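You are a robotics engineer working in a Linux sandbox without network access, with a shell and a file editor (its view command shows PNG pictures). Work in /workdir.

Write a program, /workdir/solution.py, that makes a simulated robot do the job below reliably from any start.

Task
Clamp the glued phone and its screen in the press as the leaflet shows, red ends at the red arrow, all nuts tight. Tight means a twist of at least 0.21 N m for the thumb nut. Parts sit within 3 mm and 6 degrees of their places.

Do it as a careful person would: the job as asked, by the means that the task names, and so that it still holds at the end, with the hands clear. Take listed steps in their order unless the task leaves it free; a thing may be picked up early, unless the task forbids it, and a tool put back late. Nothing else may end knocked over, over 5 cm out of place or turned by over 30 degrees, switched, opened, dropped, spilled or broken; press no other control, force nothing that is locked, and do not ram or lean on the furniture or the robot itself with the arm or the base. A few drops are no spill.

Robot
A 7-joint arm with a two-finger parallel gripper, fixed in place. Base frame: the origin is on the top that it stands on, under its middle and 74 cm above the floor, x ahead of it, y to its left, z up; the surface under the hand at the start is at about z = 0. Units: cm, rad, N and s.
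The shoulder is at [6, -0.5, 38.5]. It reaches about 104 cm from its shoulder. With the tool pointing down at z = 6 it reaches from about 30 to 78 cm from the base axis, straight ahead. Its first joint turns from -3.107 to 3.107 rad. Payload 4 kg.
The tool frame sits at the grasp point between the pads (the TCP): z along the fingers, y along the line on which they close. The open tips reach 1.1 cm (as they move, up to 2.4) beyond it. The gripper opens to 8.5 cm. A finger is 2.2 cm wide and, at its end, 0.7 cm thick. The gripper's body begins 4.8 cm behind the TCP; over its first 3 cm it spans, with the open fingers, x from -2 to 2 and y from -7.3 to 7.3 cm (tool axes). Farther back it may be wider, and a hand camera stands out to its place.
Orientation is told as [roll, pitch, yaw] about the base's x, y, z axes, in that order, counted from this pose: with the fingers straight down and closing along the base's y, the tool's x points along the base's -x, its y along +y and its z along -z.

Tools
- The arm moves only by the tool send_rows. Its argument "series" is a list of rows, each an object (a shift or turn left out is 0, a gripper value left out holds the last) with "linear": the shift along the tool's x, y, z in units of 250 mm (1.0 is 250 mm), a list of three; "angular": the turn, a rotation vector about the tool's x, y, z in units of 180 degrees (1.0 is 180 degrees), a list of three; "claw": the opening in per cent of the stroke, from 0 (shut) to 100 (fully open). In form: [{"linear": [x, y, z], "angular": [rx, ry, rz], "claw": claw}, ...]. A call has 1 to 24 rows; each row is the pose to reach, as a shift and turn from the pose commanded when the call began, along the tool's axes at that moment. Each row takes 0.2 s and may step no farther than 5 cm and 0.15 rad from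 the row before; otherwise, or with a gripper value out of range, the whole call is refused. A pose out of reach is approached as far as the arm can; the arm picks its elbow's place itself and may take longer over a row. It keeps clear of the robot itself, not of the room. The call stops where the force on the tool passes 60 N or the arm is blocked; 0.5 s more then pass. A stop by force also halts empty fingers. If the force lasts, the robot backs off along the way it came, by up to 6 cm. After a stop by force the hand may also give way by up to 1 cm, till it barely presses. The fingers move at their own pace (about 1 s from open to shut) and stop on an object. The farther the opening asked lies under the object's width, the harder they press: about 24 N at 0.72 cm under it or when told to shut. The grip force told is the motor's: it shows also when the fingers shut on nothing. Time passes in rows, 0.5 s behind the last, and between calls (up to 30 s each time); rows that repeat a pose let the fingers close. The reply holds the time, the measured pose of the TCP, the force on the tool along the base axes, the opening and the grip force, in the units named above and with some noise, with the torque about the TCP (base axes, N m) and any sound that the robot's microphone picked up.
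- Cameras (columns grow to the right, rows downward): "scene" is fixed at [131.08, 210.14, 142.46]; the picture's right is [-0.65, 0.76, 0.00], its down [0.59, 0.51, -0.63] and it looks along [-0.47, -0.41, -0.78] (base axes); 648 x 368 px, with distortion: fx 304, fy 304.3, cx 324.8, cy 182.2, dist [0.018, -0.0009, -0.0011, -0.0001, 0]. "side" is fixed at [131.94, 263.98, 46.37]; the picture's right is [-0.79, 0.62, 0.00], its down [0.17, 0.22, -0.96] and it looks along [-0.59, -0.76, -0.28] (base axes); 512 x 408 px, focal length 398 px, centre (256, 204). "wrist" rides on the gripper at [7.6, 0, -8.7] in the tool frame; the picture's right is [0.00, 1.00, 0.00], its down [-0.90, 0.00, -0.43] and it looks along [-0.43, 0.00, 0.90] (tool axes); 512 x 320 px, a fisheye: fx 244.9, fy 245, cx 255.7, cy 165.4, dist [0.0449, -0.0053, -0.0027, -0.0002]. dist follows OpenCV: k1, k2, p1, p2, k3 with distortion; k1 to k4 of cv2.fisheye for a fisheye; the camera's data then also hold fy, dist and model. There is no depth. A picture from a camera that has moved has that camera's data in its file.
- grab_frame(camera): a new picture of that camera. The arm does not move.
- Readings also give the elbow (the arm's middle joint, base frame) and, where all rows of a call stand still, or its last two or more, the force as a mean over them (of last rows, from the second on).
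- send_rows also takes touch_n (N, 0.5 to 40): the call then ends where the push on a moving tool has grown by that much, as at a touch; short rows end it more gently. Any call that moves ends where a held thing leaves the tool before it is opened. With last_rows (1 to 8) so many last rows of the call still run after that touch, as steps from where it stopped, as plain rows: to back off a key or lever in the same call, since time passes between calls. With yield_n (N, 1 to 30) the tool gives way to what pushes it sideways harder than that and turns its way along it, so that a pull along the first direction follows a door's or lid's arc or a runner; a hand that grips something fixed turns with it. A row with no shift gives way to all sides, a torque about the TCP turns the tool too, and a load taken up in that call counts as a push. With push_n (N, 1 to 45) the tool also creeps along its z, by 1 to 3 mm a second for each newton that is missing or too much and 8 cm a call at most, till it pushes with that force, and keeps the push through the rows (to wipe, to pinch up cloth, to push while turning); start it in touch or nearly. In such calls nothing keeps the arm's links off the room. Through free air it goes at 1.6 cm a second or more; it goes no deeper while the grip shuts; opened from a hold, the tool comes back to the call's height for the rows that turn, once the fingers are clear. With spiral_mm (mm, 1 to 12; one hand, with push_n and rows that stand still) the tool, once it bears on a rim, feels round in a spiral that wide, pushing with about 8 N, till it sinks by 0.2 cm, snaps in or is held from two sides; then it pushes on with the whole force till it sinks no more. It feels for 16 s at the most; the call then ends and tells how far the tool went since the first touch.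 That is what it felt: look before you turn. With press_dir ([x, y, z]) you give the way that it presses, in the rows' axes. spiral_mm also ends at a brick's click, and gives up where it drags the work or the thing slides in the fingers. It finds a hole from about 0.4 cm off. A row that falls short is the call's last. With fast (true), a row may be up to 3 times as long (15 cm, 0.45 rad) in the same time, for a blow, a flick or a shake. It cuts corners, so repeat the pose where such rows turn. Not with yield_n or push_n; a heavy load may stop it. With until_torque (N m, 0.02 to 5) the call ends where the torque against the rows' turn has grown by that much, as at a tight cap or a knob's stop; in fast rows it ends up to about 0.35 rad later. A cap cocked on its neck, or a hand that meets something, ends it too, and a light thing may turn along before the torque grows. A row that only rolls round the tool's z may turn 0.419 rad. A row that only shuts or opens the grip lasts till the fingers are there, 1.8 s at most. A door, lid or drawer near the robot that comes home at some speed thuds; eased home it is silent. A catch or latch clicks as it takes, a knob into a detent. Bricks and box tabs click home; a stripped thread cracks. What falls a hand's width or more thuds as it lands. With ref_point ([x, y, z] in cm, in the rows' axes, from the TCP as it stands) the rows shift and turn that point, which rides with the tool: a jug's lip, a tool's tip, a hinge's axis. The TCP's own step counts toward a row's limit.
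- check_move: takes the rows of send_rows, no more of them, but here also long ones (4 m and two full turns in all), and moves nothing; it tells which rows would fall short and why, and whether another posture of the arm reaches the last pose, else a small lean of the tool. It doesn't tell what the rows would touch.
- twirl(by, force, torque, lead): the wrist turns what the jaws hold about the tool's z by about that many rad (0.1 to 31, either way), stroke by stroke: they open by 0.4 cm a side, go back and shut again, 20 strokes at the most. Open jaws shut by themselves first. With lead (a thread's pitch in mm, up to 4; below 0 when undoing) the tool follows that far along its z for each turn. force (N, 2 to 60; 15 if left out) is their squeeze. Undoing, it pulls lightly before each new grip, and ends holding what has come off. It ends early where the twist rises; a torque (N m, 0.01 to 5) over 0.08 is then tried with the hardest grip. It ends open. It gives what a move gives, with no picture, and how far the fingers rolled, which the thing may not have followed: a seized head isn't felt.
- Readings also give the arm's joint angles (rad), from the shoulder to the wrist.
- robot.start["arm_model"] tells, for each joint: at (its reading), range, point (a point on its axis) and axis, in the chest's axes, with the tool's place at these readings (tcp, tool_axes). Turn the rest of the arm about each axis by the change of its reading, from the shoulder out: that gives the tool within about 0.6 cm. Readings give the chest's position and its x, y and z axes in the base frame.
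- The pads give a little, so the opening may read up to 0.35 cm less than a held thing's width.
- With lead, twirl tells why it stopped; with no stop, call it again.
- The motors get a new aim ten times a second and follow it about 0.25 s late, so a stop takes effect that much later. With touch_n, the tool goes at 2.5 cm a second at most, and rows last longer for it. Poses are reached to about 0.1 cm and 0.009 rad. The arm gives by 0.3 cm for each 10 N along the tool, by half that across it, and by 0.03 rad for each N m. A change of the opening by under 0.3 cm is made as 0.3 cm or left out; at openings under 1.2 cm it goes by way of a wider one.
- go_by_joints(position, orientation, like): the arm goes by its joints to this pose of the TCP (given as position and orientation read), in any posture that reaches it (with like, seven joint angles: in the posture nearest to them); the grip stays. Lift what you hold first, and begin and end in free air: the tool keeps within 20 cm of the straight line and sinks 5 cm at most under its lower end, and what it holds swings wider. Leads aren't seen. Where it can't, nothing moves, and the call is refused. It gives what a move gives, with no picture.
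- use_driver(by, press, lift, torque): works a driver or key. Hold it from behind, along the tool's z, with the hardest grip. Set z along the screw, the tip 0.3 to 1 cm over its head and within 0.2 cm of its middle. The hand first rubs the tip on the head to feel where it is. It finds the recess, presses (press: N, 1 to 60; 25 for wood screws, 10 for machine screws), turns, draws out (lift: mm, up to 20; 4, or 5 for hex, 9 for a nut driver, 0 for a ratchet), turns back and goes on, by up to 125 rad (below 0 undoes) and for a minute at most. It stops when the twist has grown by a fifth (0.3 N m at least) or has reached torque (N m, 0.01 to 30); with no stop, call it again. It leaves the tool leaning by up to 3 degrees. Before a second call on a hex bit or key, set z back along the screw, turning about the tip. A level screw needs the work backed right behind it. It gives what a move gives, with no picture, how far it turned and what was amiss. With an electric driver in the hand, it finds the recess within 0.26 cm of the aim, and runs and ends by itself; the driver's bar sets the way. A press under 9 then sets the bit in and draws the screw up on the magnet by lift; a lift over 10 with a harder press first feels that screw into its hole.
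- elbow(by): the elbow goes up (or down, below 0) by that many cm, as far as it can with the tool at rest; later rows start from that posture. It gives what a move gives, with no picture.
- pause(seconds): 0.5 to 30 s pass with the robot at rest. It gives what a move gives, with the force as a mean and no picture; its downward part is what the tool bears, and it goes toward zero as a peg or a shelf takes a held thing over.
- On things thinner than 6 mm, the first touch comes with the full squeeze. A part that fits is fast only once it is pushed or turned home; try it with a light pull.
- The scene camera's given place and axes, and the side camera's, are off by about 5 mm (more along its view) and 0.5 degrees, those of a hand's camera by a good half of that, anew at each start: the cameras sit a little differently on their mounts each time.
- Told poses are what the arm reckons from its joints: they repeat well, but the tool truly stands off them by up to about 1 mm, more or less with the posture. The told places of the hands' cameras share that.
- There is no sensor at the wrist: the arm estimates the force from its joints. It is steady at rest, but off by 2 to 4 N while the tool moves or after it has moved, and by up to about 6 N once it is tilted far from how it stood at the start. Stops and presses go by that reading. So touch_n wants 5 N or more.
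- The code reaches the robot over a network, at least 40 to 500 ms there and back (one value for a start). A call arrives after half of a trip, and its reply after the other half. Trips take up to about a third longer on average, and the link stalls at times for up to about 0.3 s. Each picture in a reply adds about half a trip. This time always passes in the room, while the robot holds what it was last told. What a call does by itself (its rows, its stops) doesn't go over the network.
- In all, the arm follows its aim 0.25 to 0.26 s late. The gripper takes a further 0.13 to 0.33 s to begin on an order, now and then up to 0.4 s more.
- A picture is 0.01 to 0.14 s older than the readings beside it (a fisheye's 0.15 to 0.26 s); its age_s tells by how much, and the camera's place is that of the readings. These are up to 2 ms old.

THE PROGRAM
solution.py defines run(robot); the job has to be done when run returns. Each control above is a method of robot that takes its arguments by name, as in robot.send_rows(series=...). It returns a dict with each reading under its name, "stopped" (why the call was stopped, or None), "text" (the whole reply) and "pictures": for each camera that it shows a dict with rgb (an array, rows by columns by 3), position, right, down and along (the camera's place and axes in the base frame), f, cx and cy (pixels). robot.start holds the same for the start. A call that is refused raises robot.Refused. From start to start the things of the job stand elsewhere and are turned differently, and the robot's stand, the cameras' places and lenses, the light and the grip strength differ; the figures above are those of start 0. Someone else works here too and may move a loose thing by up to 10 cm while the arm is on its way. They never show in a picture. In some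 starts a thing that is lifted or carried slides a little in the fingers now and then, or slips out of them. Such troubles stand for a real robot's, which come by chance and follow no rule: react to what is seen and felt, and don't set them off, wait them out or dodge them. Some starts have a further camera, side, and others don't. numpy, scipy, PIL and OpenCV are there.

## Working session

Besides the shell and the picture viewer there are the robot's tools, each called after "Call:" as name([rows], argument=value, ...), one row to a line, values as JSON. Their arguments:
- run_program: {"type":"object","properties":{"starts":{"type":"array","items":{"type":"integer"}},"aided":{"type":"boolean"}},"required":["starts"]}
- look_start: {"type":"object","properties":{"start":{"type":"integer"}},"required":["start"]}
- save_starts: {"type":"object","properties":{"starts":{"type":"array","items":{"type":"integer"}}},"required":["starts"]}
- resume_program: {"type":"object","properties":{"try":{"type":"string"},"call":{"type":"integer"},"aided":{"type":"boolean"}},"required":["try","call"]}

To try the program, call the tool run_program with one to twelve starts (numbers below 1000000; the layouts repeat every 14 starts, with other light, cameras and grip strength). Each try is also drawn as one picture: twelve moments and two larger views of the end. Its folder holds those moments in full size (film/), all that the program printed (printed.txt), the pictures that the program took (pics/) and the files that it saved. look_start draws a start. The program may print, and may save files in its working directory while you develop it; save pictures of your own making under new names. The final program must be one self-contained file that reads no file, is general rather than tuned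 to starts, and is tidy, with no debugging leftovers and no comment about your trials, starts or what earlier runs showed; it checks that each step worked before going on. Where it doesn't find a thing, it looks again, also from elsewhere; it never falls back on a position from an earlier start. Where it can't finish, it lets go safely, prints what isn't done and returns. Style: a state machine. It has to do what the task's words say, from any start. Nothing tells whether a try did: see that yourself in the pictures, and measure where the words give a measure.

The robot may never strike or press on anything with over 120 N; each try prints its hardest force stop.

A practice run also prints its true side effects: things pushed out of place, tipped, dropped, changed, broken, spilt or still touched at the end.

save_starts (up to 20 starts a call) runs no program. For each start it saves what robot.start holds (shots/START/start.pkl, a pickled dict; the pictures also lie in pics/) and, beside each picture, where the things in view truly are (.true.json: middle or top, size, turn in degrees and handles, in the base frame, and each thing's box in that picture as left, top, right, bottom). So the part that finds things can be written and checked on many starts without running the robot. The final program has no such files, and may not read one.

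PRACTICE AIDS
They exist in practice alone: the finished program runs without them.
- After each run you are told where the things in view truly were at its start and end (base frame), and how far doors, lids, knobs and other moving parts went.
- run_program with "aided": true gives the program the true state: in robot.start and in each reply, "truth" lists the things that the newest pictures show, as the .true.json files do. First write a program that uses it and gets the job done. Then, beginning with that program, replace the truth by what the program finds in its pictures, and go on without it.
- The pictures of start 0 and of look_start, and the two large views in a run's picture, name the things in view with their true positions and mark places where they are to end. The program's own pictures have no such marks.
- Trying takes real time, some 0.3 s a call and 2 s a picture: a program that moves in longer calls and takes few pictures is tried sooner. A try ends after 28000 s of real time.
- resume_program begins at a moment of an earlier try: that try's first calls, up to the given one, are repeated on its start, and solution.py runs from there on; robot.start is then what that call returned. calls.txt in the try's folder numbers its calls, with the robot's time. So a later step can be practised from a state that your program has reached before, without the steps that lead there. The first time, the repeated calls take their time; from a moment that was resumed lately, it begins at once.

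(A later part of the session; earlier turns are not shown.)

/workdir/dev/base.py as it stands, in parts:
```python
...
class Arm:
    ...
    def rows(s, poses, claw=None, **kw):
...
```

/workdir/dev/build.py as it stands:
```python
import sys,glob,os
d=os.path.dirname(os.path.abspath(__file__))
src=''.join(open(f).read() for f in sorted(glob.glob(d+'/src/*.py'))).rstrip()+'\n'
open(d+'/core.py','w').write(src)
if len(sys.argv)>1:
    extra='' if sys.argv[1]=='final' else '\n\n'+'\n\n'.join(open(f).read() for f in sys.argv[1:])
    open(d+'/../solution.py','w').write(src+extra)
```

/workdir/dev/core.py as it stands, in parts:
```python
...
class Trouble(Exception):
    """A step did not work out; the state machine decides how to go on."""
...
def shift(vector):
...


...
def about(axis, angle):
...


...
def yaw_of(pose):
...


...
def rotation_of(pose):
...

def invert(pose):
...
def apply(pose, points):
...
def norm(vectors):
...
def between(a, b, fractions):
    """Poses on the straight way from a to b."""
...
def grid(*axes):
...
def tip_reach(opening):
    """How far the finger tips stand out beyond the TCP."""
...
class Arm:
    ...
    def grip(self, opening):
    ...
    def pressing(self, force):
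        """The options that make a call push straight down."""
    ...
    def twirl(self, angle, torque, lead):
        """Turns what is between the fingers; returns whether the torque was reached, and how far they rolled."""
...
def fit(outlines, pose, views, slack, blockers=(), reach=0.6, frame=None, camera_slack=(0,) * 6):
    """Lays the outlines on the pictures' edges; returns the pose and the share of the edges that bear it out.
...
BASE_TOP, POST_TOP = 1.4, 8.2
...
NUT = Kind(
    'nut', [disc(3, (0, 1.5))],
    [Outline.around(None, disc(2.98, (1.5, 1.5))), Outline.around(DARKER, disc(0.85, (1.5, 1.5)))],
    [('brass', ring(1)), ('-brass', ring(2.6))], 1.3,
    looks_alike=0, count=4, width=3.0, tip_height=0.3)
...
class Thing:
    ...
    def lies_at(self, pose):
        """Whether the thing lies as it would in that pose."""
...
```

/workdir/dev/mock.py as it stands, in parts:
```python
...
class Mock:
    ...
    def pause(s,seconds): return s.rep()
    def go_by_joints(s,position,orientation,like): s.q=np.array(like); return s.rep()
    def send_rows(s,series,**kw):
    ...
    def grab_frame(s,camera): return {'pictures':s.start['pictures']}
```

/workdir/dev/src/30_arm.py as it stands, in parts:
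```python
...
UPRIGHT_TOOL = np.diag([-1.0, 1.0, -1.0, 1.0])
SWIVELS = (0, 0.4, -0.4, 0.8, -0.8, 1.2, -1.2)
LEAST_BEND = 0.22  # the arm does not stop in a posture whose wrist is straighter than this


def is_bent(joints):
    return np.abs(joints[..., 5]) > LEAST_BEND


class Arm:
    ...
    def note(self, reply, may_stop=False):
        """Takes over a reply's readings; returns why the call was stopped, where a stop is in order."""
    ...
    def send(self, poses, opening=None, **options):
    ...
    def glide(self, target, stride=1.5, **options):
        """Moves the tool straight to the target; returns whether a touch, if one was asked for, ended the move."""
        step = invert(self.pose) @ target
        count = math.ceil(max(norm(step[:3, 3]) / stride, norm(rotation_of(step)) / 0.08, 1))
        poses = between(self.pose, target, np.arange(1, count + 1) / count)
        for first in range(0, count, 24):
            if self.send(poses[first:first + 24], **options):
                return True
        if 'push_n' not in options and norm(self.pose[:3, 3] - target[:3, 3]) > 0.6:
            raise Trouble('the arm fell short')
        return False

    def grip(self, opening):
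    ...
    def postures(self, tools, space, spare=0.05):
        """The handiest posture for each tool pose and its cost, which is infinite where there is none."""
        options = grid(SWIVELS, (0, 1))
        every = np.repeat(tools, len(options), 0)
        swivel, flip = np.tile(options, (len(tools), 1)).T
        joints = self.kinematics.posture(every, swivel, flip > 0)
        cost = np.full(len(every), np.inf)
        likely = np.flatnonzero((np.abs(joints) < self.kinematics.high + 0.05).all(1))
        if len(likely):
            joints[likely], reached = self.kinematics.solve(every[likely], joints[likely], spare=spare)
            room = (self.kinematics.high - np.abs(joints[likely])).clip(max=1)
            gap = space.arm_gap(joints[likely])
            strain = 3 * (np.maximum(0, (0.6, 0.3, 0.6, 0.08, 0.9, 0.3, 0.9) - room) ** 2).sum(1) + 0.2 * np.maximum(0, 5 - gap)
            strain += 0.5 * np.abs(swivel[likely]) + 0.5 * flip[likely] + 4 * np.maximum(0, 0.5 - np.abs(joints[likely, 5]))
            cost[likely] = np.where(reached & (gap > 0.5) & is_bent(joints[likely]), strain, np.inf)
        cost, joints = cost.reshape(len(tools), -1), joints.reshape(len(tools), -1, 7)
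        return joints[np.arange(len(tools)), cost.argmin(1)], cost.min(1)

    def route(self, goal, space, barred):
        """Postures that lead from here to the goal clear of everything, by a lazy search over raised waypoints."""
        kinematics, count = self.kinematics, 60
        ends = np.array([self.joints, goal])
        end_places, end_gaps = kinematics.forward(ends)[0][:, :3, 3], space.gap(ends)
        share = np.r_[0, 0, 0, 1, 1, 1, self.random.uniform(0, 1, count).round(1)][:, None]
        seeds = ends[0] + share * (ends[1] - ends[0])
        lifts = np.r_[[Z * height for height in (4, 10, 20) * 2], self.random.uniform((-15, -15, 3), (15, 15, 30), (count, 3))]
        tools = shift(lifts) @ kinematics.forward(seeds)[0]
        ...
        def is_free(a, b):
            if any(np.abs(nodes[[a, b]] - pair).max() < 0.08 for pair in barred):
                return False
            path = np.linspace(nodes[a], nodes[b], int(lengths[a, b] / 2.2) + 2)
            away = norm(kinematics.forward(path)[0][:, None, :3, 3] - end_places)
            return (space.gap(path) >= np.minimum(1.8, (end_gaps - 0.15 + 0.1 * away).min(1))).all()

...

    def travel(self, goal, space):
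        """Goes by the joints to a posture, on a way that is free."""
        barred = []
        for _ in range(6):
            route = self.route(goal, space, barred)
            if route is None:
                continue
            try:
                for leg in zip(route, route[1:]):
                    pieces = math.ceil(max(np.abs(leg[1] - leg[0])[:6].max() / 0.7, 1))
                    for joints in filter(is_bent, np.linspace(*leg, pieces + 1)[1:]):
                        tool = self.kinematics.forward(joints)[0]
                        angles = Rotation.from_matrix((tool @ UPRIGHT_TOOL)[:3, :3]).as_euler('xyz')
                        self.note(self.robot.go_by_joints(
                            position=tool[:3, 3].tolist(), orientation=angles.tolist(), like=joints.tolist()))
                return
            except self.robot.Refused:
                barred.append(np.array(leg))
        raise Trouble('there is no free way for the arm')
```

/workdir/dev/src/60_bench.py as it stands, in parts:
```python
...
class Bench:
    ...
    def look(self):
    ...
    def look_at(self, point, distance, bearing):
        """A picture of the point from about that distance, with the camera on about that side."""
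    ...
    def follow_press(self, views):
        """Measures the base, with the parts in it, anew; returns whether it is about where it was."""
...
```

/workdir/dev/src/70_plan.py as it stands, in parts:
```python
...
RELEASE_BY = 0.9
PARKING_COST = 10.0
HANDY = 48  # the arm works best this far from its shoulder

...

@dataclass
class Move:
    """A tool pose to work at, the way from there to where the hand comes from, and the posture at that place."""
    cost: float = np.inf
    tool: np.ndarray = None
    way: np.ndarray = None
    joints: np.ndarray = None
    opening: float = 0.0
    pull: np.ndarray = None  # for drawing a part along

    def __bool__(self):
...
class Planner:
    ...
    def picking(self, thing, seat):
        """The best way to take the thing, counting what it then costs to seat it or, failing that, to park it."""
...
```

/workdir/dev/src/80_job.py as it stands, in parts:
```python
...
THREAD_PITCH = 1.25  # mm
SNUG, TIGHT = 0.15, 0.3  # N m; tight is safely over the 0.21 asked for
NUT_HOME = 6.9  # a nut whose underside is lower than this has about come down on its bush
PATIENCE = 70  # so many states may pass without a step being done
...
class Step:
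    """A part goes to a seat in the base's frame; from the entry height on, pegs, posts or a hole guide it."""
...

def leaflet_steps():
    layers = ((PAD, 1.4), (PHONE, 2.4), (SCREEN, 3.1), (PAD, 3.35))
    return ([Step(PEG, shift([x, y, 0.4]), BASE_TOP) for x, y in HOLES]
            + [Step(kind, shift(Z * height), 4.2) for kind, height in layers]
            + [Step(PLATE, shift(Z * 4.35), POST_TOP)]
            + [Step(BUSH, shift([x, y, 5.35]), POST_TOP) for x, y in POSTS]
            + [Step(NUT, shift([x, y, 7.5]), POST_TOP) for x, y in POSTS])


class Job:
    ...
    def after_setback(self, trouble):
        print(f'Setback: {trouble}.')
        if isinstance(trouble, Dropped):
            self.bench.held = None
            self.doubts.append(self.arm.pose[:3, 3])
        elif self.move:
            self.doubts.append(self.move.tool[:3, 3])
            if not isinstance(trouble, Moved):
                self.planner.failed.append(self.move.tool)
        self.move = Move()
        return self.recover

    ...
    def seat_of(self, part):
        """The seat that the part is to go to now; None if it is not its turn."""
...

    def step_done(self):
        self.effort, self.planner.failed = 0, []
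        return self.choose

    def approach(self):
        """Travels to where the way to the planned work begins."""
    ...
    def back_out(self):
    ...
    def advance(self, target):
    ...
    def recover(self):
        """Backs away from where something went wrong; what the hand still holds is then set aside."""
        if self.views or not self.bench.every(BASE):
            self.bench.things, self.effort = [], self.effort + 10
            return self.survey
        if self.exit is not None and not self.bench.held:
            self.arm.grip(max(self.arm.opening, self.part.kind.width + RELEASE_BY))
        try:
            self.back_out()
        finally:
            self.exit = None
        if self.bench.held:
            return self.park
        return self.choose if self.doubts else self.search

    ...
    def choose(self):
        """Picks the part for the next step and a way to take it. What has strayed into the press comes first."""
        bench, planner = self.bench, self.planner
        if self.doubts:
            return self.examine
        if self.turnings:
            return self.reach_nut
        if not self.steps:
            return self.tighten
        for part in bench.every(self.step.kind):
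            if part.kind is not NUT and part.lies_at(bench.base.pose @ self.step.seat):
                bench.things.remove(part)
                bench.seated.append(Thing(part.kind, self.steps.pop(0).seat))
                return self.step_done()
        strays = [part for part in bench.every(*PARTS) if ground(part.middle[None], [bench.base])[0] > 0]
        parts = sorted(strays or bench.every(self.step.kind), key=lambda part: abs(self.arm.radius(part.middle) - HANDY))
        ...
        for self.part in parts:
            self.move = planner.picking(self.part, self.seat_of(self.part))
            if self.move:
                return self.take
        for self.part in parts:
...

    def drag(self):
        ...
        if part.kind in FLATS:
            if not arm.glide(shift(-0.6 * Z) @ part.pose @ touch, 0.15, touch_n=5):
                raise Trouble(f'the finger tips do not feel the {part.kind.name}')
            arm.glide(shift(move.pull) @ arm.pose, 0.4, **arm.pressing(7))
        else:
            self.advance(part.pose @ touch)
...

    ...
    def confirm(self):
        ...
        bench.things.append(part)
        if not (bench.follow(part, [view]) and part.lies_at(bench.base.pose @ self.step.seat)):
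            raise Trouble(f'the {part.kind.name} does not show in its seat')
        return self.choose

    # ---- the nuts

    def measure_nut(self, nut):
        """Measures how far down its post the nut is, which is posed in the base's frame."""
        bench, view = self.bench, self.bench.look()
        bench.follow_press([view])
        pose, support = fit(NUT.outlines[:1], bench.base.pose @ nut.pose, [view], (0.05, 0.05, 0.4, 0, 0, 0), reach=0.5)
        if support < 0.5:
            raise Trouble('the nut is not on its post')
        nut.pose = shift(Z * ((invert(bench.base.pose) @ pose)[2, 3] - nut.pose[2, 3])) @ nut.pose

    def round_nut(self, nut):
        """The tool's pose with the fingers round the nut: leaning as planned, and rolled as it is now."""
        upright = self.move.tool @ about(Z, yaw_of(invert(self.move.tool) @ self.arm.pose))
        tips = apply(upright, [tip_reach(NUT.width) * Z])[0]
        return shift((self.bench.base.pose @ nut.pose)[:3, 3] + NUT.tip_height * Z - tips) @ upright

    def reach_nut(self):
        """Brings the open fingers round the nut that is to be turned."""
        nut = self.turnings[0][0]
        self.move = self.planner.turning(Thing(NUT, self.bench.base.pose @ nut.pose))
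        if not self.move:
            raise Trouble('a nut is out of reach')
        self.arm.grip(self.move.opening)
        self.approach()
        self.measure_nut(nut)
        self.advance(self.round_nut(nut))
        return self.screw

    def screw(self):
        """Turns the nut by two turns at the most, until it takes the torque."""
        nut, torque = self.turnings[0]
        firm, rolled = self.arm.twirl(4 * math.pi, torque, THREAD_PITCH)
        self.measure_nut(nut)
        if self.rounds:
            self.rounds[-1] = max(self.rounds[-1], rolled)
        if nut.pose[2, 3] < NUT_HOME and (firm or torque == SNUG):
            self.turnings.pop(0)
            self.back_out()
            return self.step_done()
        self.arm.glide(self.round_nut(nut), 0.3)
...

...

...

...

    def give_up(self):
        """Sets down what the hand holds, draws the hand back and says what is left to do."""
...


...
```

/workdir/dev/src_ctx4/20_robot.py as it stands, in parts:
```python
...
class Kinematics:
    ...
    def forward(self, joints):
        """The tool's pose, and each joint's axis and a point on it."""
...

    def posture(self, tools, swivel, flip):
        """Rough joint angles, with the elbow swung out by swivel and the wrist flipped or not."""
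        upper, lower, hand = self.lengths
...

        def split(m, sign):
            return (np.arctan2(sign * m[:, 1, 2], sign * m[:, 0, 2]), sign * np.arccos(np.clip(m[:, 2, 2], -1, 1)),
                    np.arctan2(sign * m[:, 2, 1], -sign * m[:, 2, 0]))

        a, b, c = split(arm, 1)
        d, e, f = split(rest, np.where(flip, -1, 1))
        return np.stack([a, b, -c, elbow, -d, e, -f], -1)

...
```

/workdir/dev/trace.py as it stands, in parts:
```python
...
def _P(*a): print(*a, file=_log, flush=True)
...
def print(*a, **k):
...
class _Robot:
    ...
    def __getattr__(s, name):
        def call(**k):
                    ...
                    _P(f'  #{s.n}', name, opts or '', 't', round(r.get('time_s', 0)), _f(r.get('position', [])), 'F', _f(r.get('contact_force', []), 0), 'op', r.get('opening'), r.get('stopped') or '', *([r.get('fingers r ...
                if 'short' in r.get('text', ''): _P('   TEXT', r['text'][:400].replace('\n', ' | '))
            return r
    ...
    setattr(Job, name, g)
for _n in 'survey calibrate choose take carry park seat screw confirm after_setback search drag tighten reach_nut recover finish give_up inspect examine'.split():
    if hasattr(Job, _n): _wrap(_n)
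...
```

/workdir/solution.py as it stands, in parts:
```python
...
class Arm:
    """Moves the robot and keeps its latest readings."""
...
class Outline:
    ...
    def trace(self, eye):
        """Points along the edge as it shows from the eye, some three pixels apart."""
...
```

```bash
cd /workdir && cp -r dev/src dev/src_ctx5 && python3 - <<'EOF'
import re
def sub(path, old, new, count=1):
    s=open(path).read()
    assert s.count(old)>=1, (path, old)
    open(path,'w').write(s.replace(old,new) if count==0 else s.replace(old,new,count))
R='dev/src/20_robot.py'; A='dev/src/30_arm.py'; J='dev/src/80_job.py'; P='dev/src/70_plan.py'
sub(R,'''    def posture(self, tools, swivel, flip):
        """Rough joint angles, with the elbow swung out by swivel and the wrist flipped or not."""''','''    def posture(self, tools, swivel):
        """Rough joint angles, with the elbow swung out by swivel."""''')
sub(R,'''        def split(m, sign):
            return (np.arctan2(sign * m[:, 1, 2], sign * m[:, 0, 2]), sign * np.arccos(np.clip(m[:, 2, 2], -1, 1)),
                    np.arctan2(sign * m[:, 2, 1], -sign * m[:, 2, 0]))

        a, b, c = split(arm, 1)
        d, e, f = split(rest, np.where(flip, -1, 1))
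''','''        def split(m):
            return np.arctan2(m[:, 1, 2], m[:, 0, 2]), np.arccos(np.clip(m[:, 2, 2], -1, 1)), np.arctan2(m[:, 2, 1], -m[:, 2, 0])

        (a, b, c), (d, e, f) = split(arm), split(rest)
''')
sub(A,'''LEAST_BEND = 0.22  # the arm does not stop in a posture whose wrist is straighter than this


def is_bent(joints):
    return np.abs(joints[..., 5]) > LEAST_BEND
''','''LEAST_BEND = 0.22  # of the wrist, which is singular when straight
MAST_BEARING = 2.1  # the first joint does not get the arm past the camera mast


def is_usable(joints):
    return (joints[..., 5] > LEAST_BEND) & (joints[..., 0] < MAST_BEARING)
''')
sub(A,'''        options = grid(SWIVELS, (0, 1))
        every = np.repeat(tools, len(options), 0)
        swivel, flip = np.tile(options, (len(tools), 1)).T
        joints = self.kinematics.posture(every, swivel, flip > 0)
''','''        every, swivel = np.repeat(tools, len(SWIVELS), 0), np.tile(SWIVELS, len(tools))
        joints = self.kinematics.posture(every, swivel)
''')
sub(A,"0.5 * np.abs(swivel[likely]) + 0.5 * flip[likely] + 4 * np.maximum(0, 0.5 - np.abs(joints[likely, 5]))","0.5 * np.abs(swivel[likely]) + 4 * np.maximum(0, 0.5 - joints[likely, 5])")
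sub(A,'is_bent','is_usable',0); sub(P,'is_bent','is_usable',0)
sub(A,"def route(self, goal, space, barred):","def route(self, goal, space):")
sub(A,'''            if any(np.abs(nodes[[a, b]] - pair).max() < 0.08 for pair in barred):
                return False
''','')
s=open(A).read(); i=s.index('    def travel(self')
s=s[:i]+'''    def swing(self, joints):
        """Goes to a posture near by; returns whether the arm got there by its joints, and not just the tool by rows."""
        tools = self.kinematics.forward(np.linspace(self.joints, joints, 4)[1:])[0]
        angles = Rotation.from_matrix((tools[-1] @ UPRIGHT_TOOL)[:3, :3]).as_euler('xyz')
        try:
            self.note(self.robot.go_by_joints(position=tools[-1, :3, 3].tolist(), orientation=angles.tolist(), like=joints.tolist()))
            return True
        except self.robot.Refused:
            for tool in tools:
                self.glide(tool)
            return False

    def travel(self, goal, space):
        """Goes to a posture on a way that is free."""
        for _ in range(6):
            if (route := self.route(goal, space)) is None:
                continue
            stops = [joints for start, end in zip(route, route[1:])
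                     for joints in np.linspace(start, end, math.floor((np.abs(end - start) / LONGEST_SWING).max()) + 2)[1:]]
            if all(self.swing(joints) for joints in filter(is_usable, stops[:-1])):
                self.swing(goal)
                return
        raise Trouble('there is no free way for the arm')


'''
open(A,'w').write(s)
sub(A,"MAST_BEARING = 2.1","LONGEST_SWING = (0.7,) * 6 + (2.0,)  # for each joint, in one call\nMAST_BEARING = 2.1")
sub(A,'''        step = invert(self.pose) @ target
        count = math.ceil(max(norm(step[:3, 3]) / stride, norm(rotation_of(step)) / 0.08, 1))
        poses = between(self.pose, target, np.arange(1, count + 1) / count)
        for first in range(0, count, 24):
            if self.send(poses[first:first + 24], **options):
                return True
        if 'push_n' not in options and norm(self.pose[:3, 3] - target[:3, 3]) > 0.6:
            raise Trouble('the arm fell short')
        return False
''','''        for _ in range(2):
            step = invert(self.pose) @ target
            count = math.ceil(max(norm(step[:3, 3]) / stride, norm(rotation_of(step)) / 0.08, 1))
            poses = between(self.pose, target, np.arange(1, count + 1) / count)
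            if any(self.send(poses[first:first + 24], **options) for first in range(0, count, 24)):
                return True
            if 'push_n' in options or norm(self.pose[:3, 3] - target[:3, 3]) < 0.6:
                return False
        raise Trouble('the arm fell short')
''')
EOF
python3 dev/build.py && (./py tmp/t14.py "range(0,7)" > tmp/o1.txt 2>&1 & ./py tmp/t14.py "range(7,14)" > tmp/o2.txt 2>&1; wait; cat tmp/o1.txt tmp/o2.txt)
```

```text
L 0  25s
L 1 pad at [77.2, 49.1, 1.4] yaw 144 tilt 8 tow [4.3, -0.4, 1.5] by [-4.0, -6.9, 0.0] l24 (13s); pad r82 l27 c2 50s
L 2 screen at [90.8, 41.8, 0.9] yaw 53 tilt 7 tow [-4.0, -0.2, 1.0] by [-4.5, 0.0, 0.0] l36 (15s); screen r91 l36 c3; bush r11 l36 c3 60s
L 3  46s
L 4 phone r24 l24 c13 park; screen at [-4.9, 23.5, 1.3] yaw -0 tilt 0 tow [-4.5, -0.5, 0.7] by [-6.9, 4.0, 0.0] l24 (72s); screen r31 l9 c11 park; nut r50 l2 c1; nut r43 l8 c3 105s
L 5 peg r10 l36 c4; nut r47 l4 c1 26s
L 6 phone r20 l36 c7; screen r24 l36 c15 park; nut r52 l6 c2 40s
L 7 peg r79 l36 c4; nut r62 l2 c1 26s
L 8 phone at [5.9, 24.9, 1.6] yaw -7 tilt 0 tow [0.0, -1.0, 0.9] by [0.0, 8.0, 0.0] l12 (68s); phone r33 l12 c1 108s
L 9 pad at [81.8, 40.1, 1.4] yaw 102 tilt 8 tow [-4.7, -0.5, 1.5] by [-6.9, -4.0, 0.0] l24 (15s); pad r81 l28 c1 44s
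L 10 phone r16 l24 c11 park 29s
L 11 screen r89 l36 c3; pad at [95.5, 27.6, 1.2] yaw 143 tilt 6 tow [4.2, -0.6, 1.7] by [-2.3, -3.9, 0.0] l36 (13s); pad r92 l44 c12 park 41s
L 12 peg r91 l36 c4 29s
L 13 peg r94 l48 c6; screen r32 l12 c4; plate r92 l48 c5 22s
```

```bash
cd /workdir && python3 - <<'EOF'
def sub(path, old, new, count=1):
    s=open(path).read()
    assert s.count(old)>=1, (path, old)
    open(path,'w').write(s.replace(old,new) if count==0 else s.replace(old,new,count))
J='dev/src/80_job.py'; P='dev/src/70_plan.py'; B='dev/src/60_bench.py'
sub(J,'''                self.planner.failed.append(self.move.tool)
        self.move = Move()
        return self.recover''','''                self.planner.failed.append(self.move.tool)
        return self.recover''')
sub(J,'''        if self.exit is not None and not self.bench.held:
            self.arm.grip(max(self.arm.opening, self.part.kind.width + RELEASE_BY))
        try:
            self.back_out()
        finally:
            self.exit = None
''','''        move, self.move = self.move, Move()
        try:
            if move and self.exit is not None and not self.bench.held:
                self.arm.grip(move.opening)
            self.back_out()
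        finally:
            self.exit = None
''')
sub(J,'''            if not arm.glide(shift(-0.6 * Z) @ part.pose @ touch, 0.15, touch_n=5):
                raise Trouble(f'the finger tips do not feel the {part.kind.name}')
            arm.glide(shift(move.pull) @ arm.pose, 0.4, **arm.pressing(7))
''','''            arm.glide(shift(-0.6 * Z) @ part.pose @ touch, 0.15, touch_n=5)
            arm.send([arm.pose] * 4, **arm.pressing(7))
            arm.glide(shift(move.pull) @ arm.pose, 0.4, **arm.pressing(7))
''')
sub(J,'''            self.move = planner.picking(self.part, self.seat_of(self.part))
            if self.move:
''','''            self.move = planner.picking(self.part, self.seat_of(self.part))
            if self.move.cost < TOWING_COST:
''')
sub(P,"PARKING_COST = 10.0\n","PARKING_COST, TOWING_COST = 10.0, 28.0\n")
sub(J,'''            if part.kind is not NUT and part.lies_at(bench.base.pose @ self.step.seat):
                bench.things.remove(part)
                bench.seated.append(Thing(part.kind, self.steps.pop(0).seat))
                return self.step_done()
''','''            if self.is_seated(part):
                bench.things.remove(part)
                self.enter_in_press()
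                return self.step_done()
''')
sub(J,'''    def step_done(self):
''','''    def is_seated(self, part):
        """Whether the part lies in the seat of this step; a nut may be anywhere on the thread."""
        seat = self.bench.base.pose @ self.step.seat
        return any(part.lies_at(shift(-depth * Z) @ seat) for depth in ((0, 0.6) if part.kind is NUT else (0,)))

    def enter_in_press(self):
        step = self.steps.pop(0)
        self.bench.seated.append(Thing(step.kind, step.seat))
        if step.kind is NUT:
            self.turnings.append(Turning(self.bench.seated[-1], SNUG))

    def step_done(self):
''')
sub(J,'''            bench.held = None
            bench.seated.append(Thing(NUT, self.steps.pop(0).seat))
            self.turnings.append((bench.seated[-1], SNUG))
            return self.screw
''','''            bench.held = None
            self.enter_in_press()
            return self.screw
''')
sub(J,"part.lies_at(bench.base.pose @ self.step.seat)):\n            raise","self.is_seated(part)):\n            raise")
sub(J,'''def leaflet_steps():''','''@dataclass
class Turning:
    """A nut, posed in the base's frame, is to be turned until it takes the torque."""
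    nut: Thing
    torque: float
    stalls: int = 0  # so many times in a row it has not come down
    misses: int = 0  # so many times in a row it was not to be seen


def leaflet_steps():''')
s=open(J).read(); i=s.index("    # ---- the nuts"); k=s.index("    def give_up")
s=s[:i]+'''    # ---- the nuts

    def sees_nut(self, nut, view):
        """Measures how far down its post the nut is; returns whether the picture shows it there."""
        base = self.bench.base
        pose, support = fit(NUT.outlines[:1], base.pose @ nut.pose, [view], (0.05, 0.05, 0.4, 0, 0, 0), reach=0.5)
        if support > 0.5:
            nut.pose = shift(Z * ((invert(base.pose) @ pose)[2, 3] - nut.pose[2, 3])) @ nut.pose
        return support > 0.5

    def check_nut(self, turning):
        """Looks at the nut that is being turned. One that stays out of sight has to be found and put on again."""
        bench, view = self.bench, self.bench.look()
        bench.follow_press([view])
        turning.misses = 0 if self.sees_nut(turning.nut, view) else turning.misses + 1
        if turning.misses > 1 and turning.torque == SNUG:
            bench.seated.remove(self.turnings.pop(0).nut)
            self.steps.insert(0, Step(NUT, shift([*turning.nut.pose[:2, 3], NUT_ON]), POST_TOP))
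        if turning.misses:
            raise Trouble('the nut does not show on its post')

    def round_nut(self, nut):
        """The tool's pose with the fingers round the nut: leaning as planned, and rolled as it is now."""
        upright = self.move.tool @ about(Z, yaw_of(invert(self.move.tool) @ self.arm.pose))
        tips = apply(upright, [tip_reach(NUT.width) * Z])[0]
        return shift((self.bench.base.pose @ nut.pose)[:3, 3] + NUT.tip_height * Z - tips) @ upright

    def reach_nut(self):
        """Brings the open fingers round the nut that is to be turned."""
        turning = self.turnings[0]
        self.move = self.planner.turning(Thing(NUT, self.bench.base.pose @ turning.nut.pose))
        if not self.move:
            self.effort += 15
            raise Trouble('a nut is out of reach')
        self.arm.grip(self.move.opening)
        self.approach()
        self.check_nut(turning)
        self.advance(self.round_nut(turning.nut))
        return self.screw

    def screw(self):
        """Turns the nut by two turns at the most, until it is down on its bush and takes the torque."""
        turning = self.turnings[0]
        nut, height = turning.nut, turning.nut.pose[2, 3]
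        firm, rolled = self.arm.twirl(4 * math.pi, turning.torque, THREAD_PITCH)
        self.check_nut(turning)
        if self.rounds:
            self.rounds[-1] = max(self.rounds[-1], rolled)
        if nut.pose[2, 3] < NUT_HOME and (firm or turning.torque == SNUG):
            self.turnings.pop(0)
            self.back_out()
            return self.step_done()
        turning.stalls = turning.stalls + 1 if nut.pose[2, 3] > height - 0.05 else 0
        self.arm.glide(self.round_nut(nut), 0.3)
        return self.unscrew if turning.stalls > 3 else self.screw

    def unscrew(self):
        """Turns a nut that does not go on back by a turn, so that it may find its thread."""
        self.turnings[0].stalls = 0
        self.effort += 10
        self.arm.twirl(-2 * math.pi, TIGHT, -THREAD_PITCH)
        self.arm.grip(self.move.opening)
        self.check_nut(self.turnings[0])
        self.arm.glide(self.round_nut(self.turnings[0].nut), 0.3)
        return self.screw

    def tighten(self):
        """Has the nuts tightened crosswise, round after round, until none of them gives any more."""
        if len(self.rounds) > 1 and (self.rounds[-1] < 0.4 or len(self.rounds) == 4):
            return self.finish
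        self.rounds.append(0.0)
        self.turnings = [Turning(nut, TIGHT) for nut in self.bench.seated if nut.kind is NUT]
        return self.choose

    # ---- the end

    def finish(self):
        """Draws the hand well back and checks that the press shows with all its nuts down."""
        bench, self.move = self.bench, Move()
        view = bench.look_at(bench.base.middle, 30, self.effort)
        nuts = [part for part in bench.seated if part.kind is NUT]
        if not (bench.follow_press([view]) and all(self.sees_nut(nut, view) for nut in nuts)):
            self.effort += 10
            raise Trouble('the finished press does not show')
        print('Done: the press is assembled and all four nuts are tight.')

'''+s[k:]
open(J,'w').write(s)
sub(J,"SNUG, TIGHT = 0.15, 0.3  # N m; tight is safely over the 0.21 asked for\nNUT_HOME = 6.9  # a nut whose underside is lower than this has about come down on its bush",
"SNUG, TIGHT = 0.15, 0.4  # N m; tight is over the 0.21 asked for by more than the arm's own friction\nNUT_ON, NUT_HOME = 7.5, 6.9  # heights of a nut's underside: where the thread begins, and about down on the bush")
sub(J,"shift([x, y, 7.5])","shift([x, y, NUT_ON])")
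EOF
grep -n "self.rounds\|def finish" dev/src/80_job.py; grep -n "sound\|Sound" -r runs/018_start2/printed.txt | head; cat tmp/k.py; cat dev/x_nuts.py
```

```text
49:        self.rounds = []  # for each round of tightening, the most that a nut was turned
384:        if self.rounds:
385:            self.rounds[-1] = max(self.rounds[-1], rolled)
406:        if len(self.rounds) > 1 and (self.rounds[-1] < 0.4 or len(self.rounds) == 4):
408:        self.rounds.append(0.0)
414:    def finish(self):
from data import *
import re
for run in sys.argv[1:]:
    cam,views=load_run(run); log=open(glob.glob(f'/workdir/runs/{run}*/log.txt')[0]).read()
    tw={int(m[1]):(float(m[2]),m[3]) for m in re.finditer(r"#(\d+) twirl .*'torque': ([\d.]+).*?\} t .*? op [\d.]+ (.*?) \d+ \[",log)}
    last=None;line=''
    for v in views:
        n=v.e['call']-2
        if v.state=='reach_nut' or n in tw:
            ts=[t for t in v.truth if t['name']=='thumb nut' and norm(np.array(t['centre'][:2])-v.tool[:2,3])<1.5]; b=[t for t in v.truth if t['name']=='press base']
            if not ts: continue
            t=ts[0]; key=tuple(np.round(t['centre'][:2]))
            if v.state=='reach_nut' and n not in tw or key!=last: line+=f"\n{key[0]:.0f},{key[1]:.0f}: "
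            last=key
            line+=(f"[{tw[n][0]}{'F' if 'rose' in tw[n][1] else ''} {tw[n][1].split()[-1]}]" if n in tw else '')+f" {t['yaw']:.0f}° z{t['centre'][2]} "
    print(run,line)
NUT_HOME = 7.0
def _prepare(j):
    j.steps = j.steps[-4:]
    cal = j.calibrate
    def calibrate():
        cal()
        j.steps = sorted(j.steps, key=lambda s: j.arm.radius((j.bench.base.pose @ s.seat)[:3, 3]))[:1]
        return j.choose
    j.calibrate = calibrate
    j.tighten = j.finish
PATIENCE = 16
```

```bash
cd /workdir && python3 - <<'EOF'
def sub(path, old, new, count=1):
    s=open(path).read()
    assert s.count(old)>=1, (path, old)
    open(path,'w').write(s.replace(old,new) if count==0 else s.replace(old,new,count))
J='dev/src/80_job.py'
sub(J,"bench.look_at(bench.base.middle, 30, self.effort)","bench.look_at(bench.base.middle, 30, self.arm.random.uniform(-math.pi, math.pi))")
T='dev/trace.py'
sub(T,"give_up inspect examine","give_up unscrew examine")
sub(T,"                if 'short' in r.get('text', '')","                for key in r:\n                    if 'sound' in key and r[key]: _P('   SOUND', r[key])\n                if 'short' in r.get('text', '')")
EOF
cat > dev/x_torque.py <<'EOF'
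def _prepare(j):
    fin = j.finish
    def finish2():
        fin(); R = j.arm.robot._r
        for nut in [n for n in j.bench.seated if n.kind is NUT][::3]:
            j.turnings = [Turning(nut, TIGHT)]; j.reach_nut(); at = j.arm.pose[:2, 3]; out = []
            def step(a, look):
                r = R.send_rows(series=[{'angular': [0, 0, a / math.pi]}] * 2); r = R.pause(seconds=0.5); j.arm.note(r)
                s = f"{-r['ft_torque'][2]:.2f}"
                if look:
                    tr = R.grab_frame(camera='wrist')['truth']; t = min((t for t in tr if t['name'] == 'thumb nut'), key=lambda t: norm(np.array(t['centre'][:2]) - at)); b = [t for t in tr if t['name'] == 'press base']
                    s += f"({t['yaw']},{b[0]['yaw'] if b else ''})"
                out.append(s); return r['ft_torque'][2]
            free = [step(0.03, k == 2) for k in range(3)][-1]
            j.arm.grip(0); out.append('grip'); step(0, True)
            for k in range(16):
                if abs(step(0.015, k % 2) - free) > 0.6: break
            j.arm.grip(4.2); out.append('open'); step(0, True); j.back_out()
            _P('TORQUE', ' '.join(out))
    j.finish = finish2
EOF
python3 dev/build.py dev/trace.py dev/x_torque.py && python3 -m pyflakes solution.py 2>&1 | head; python3 -c "import solution"
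```

```text
python3.13: No module named pyflakes
```

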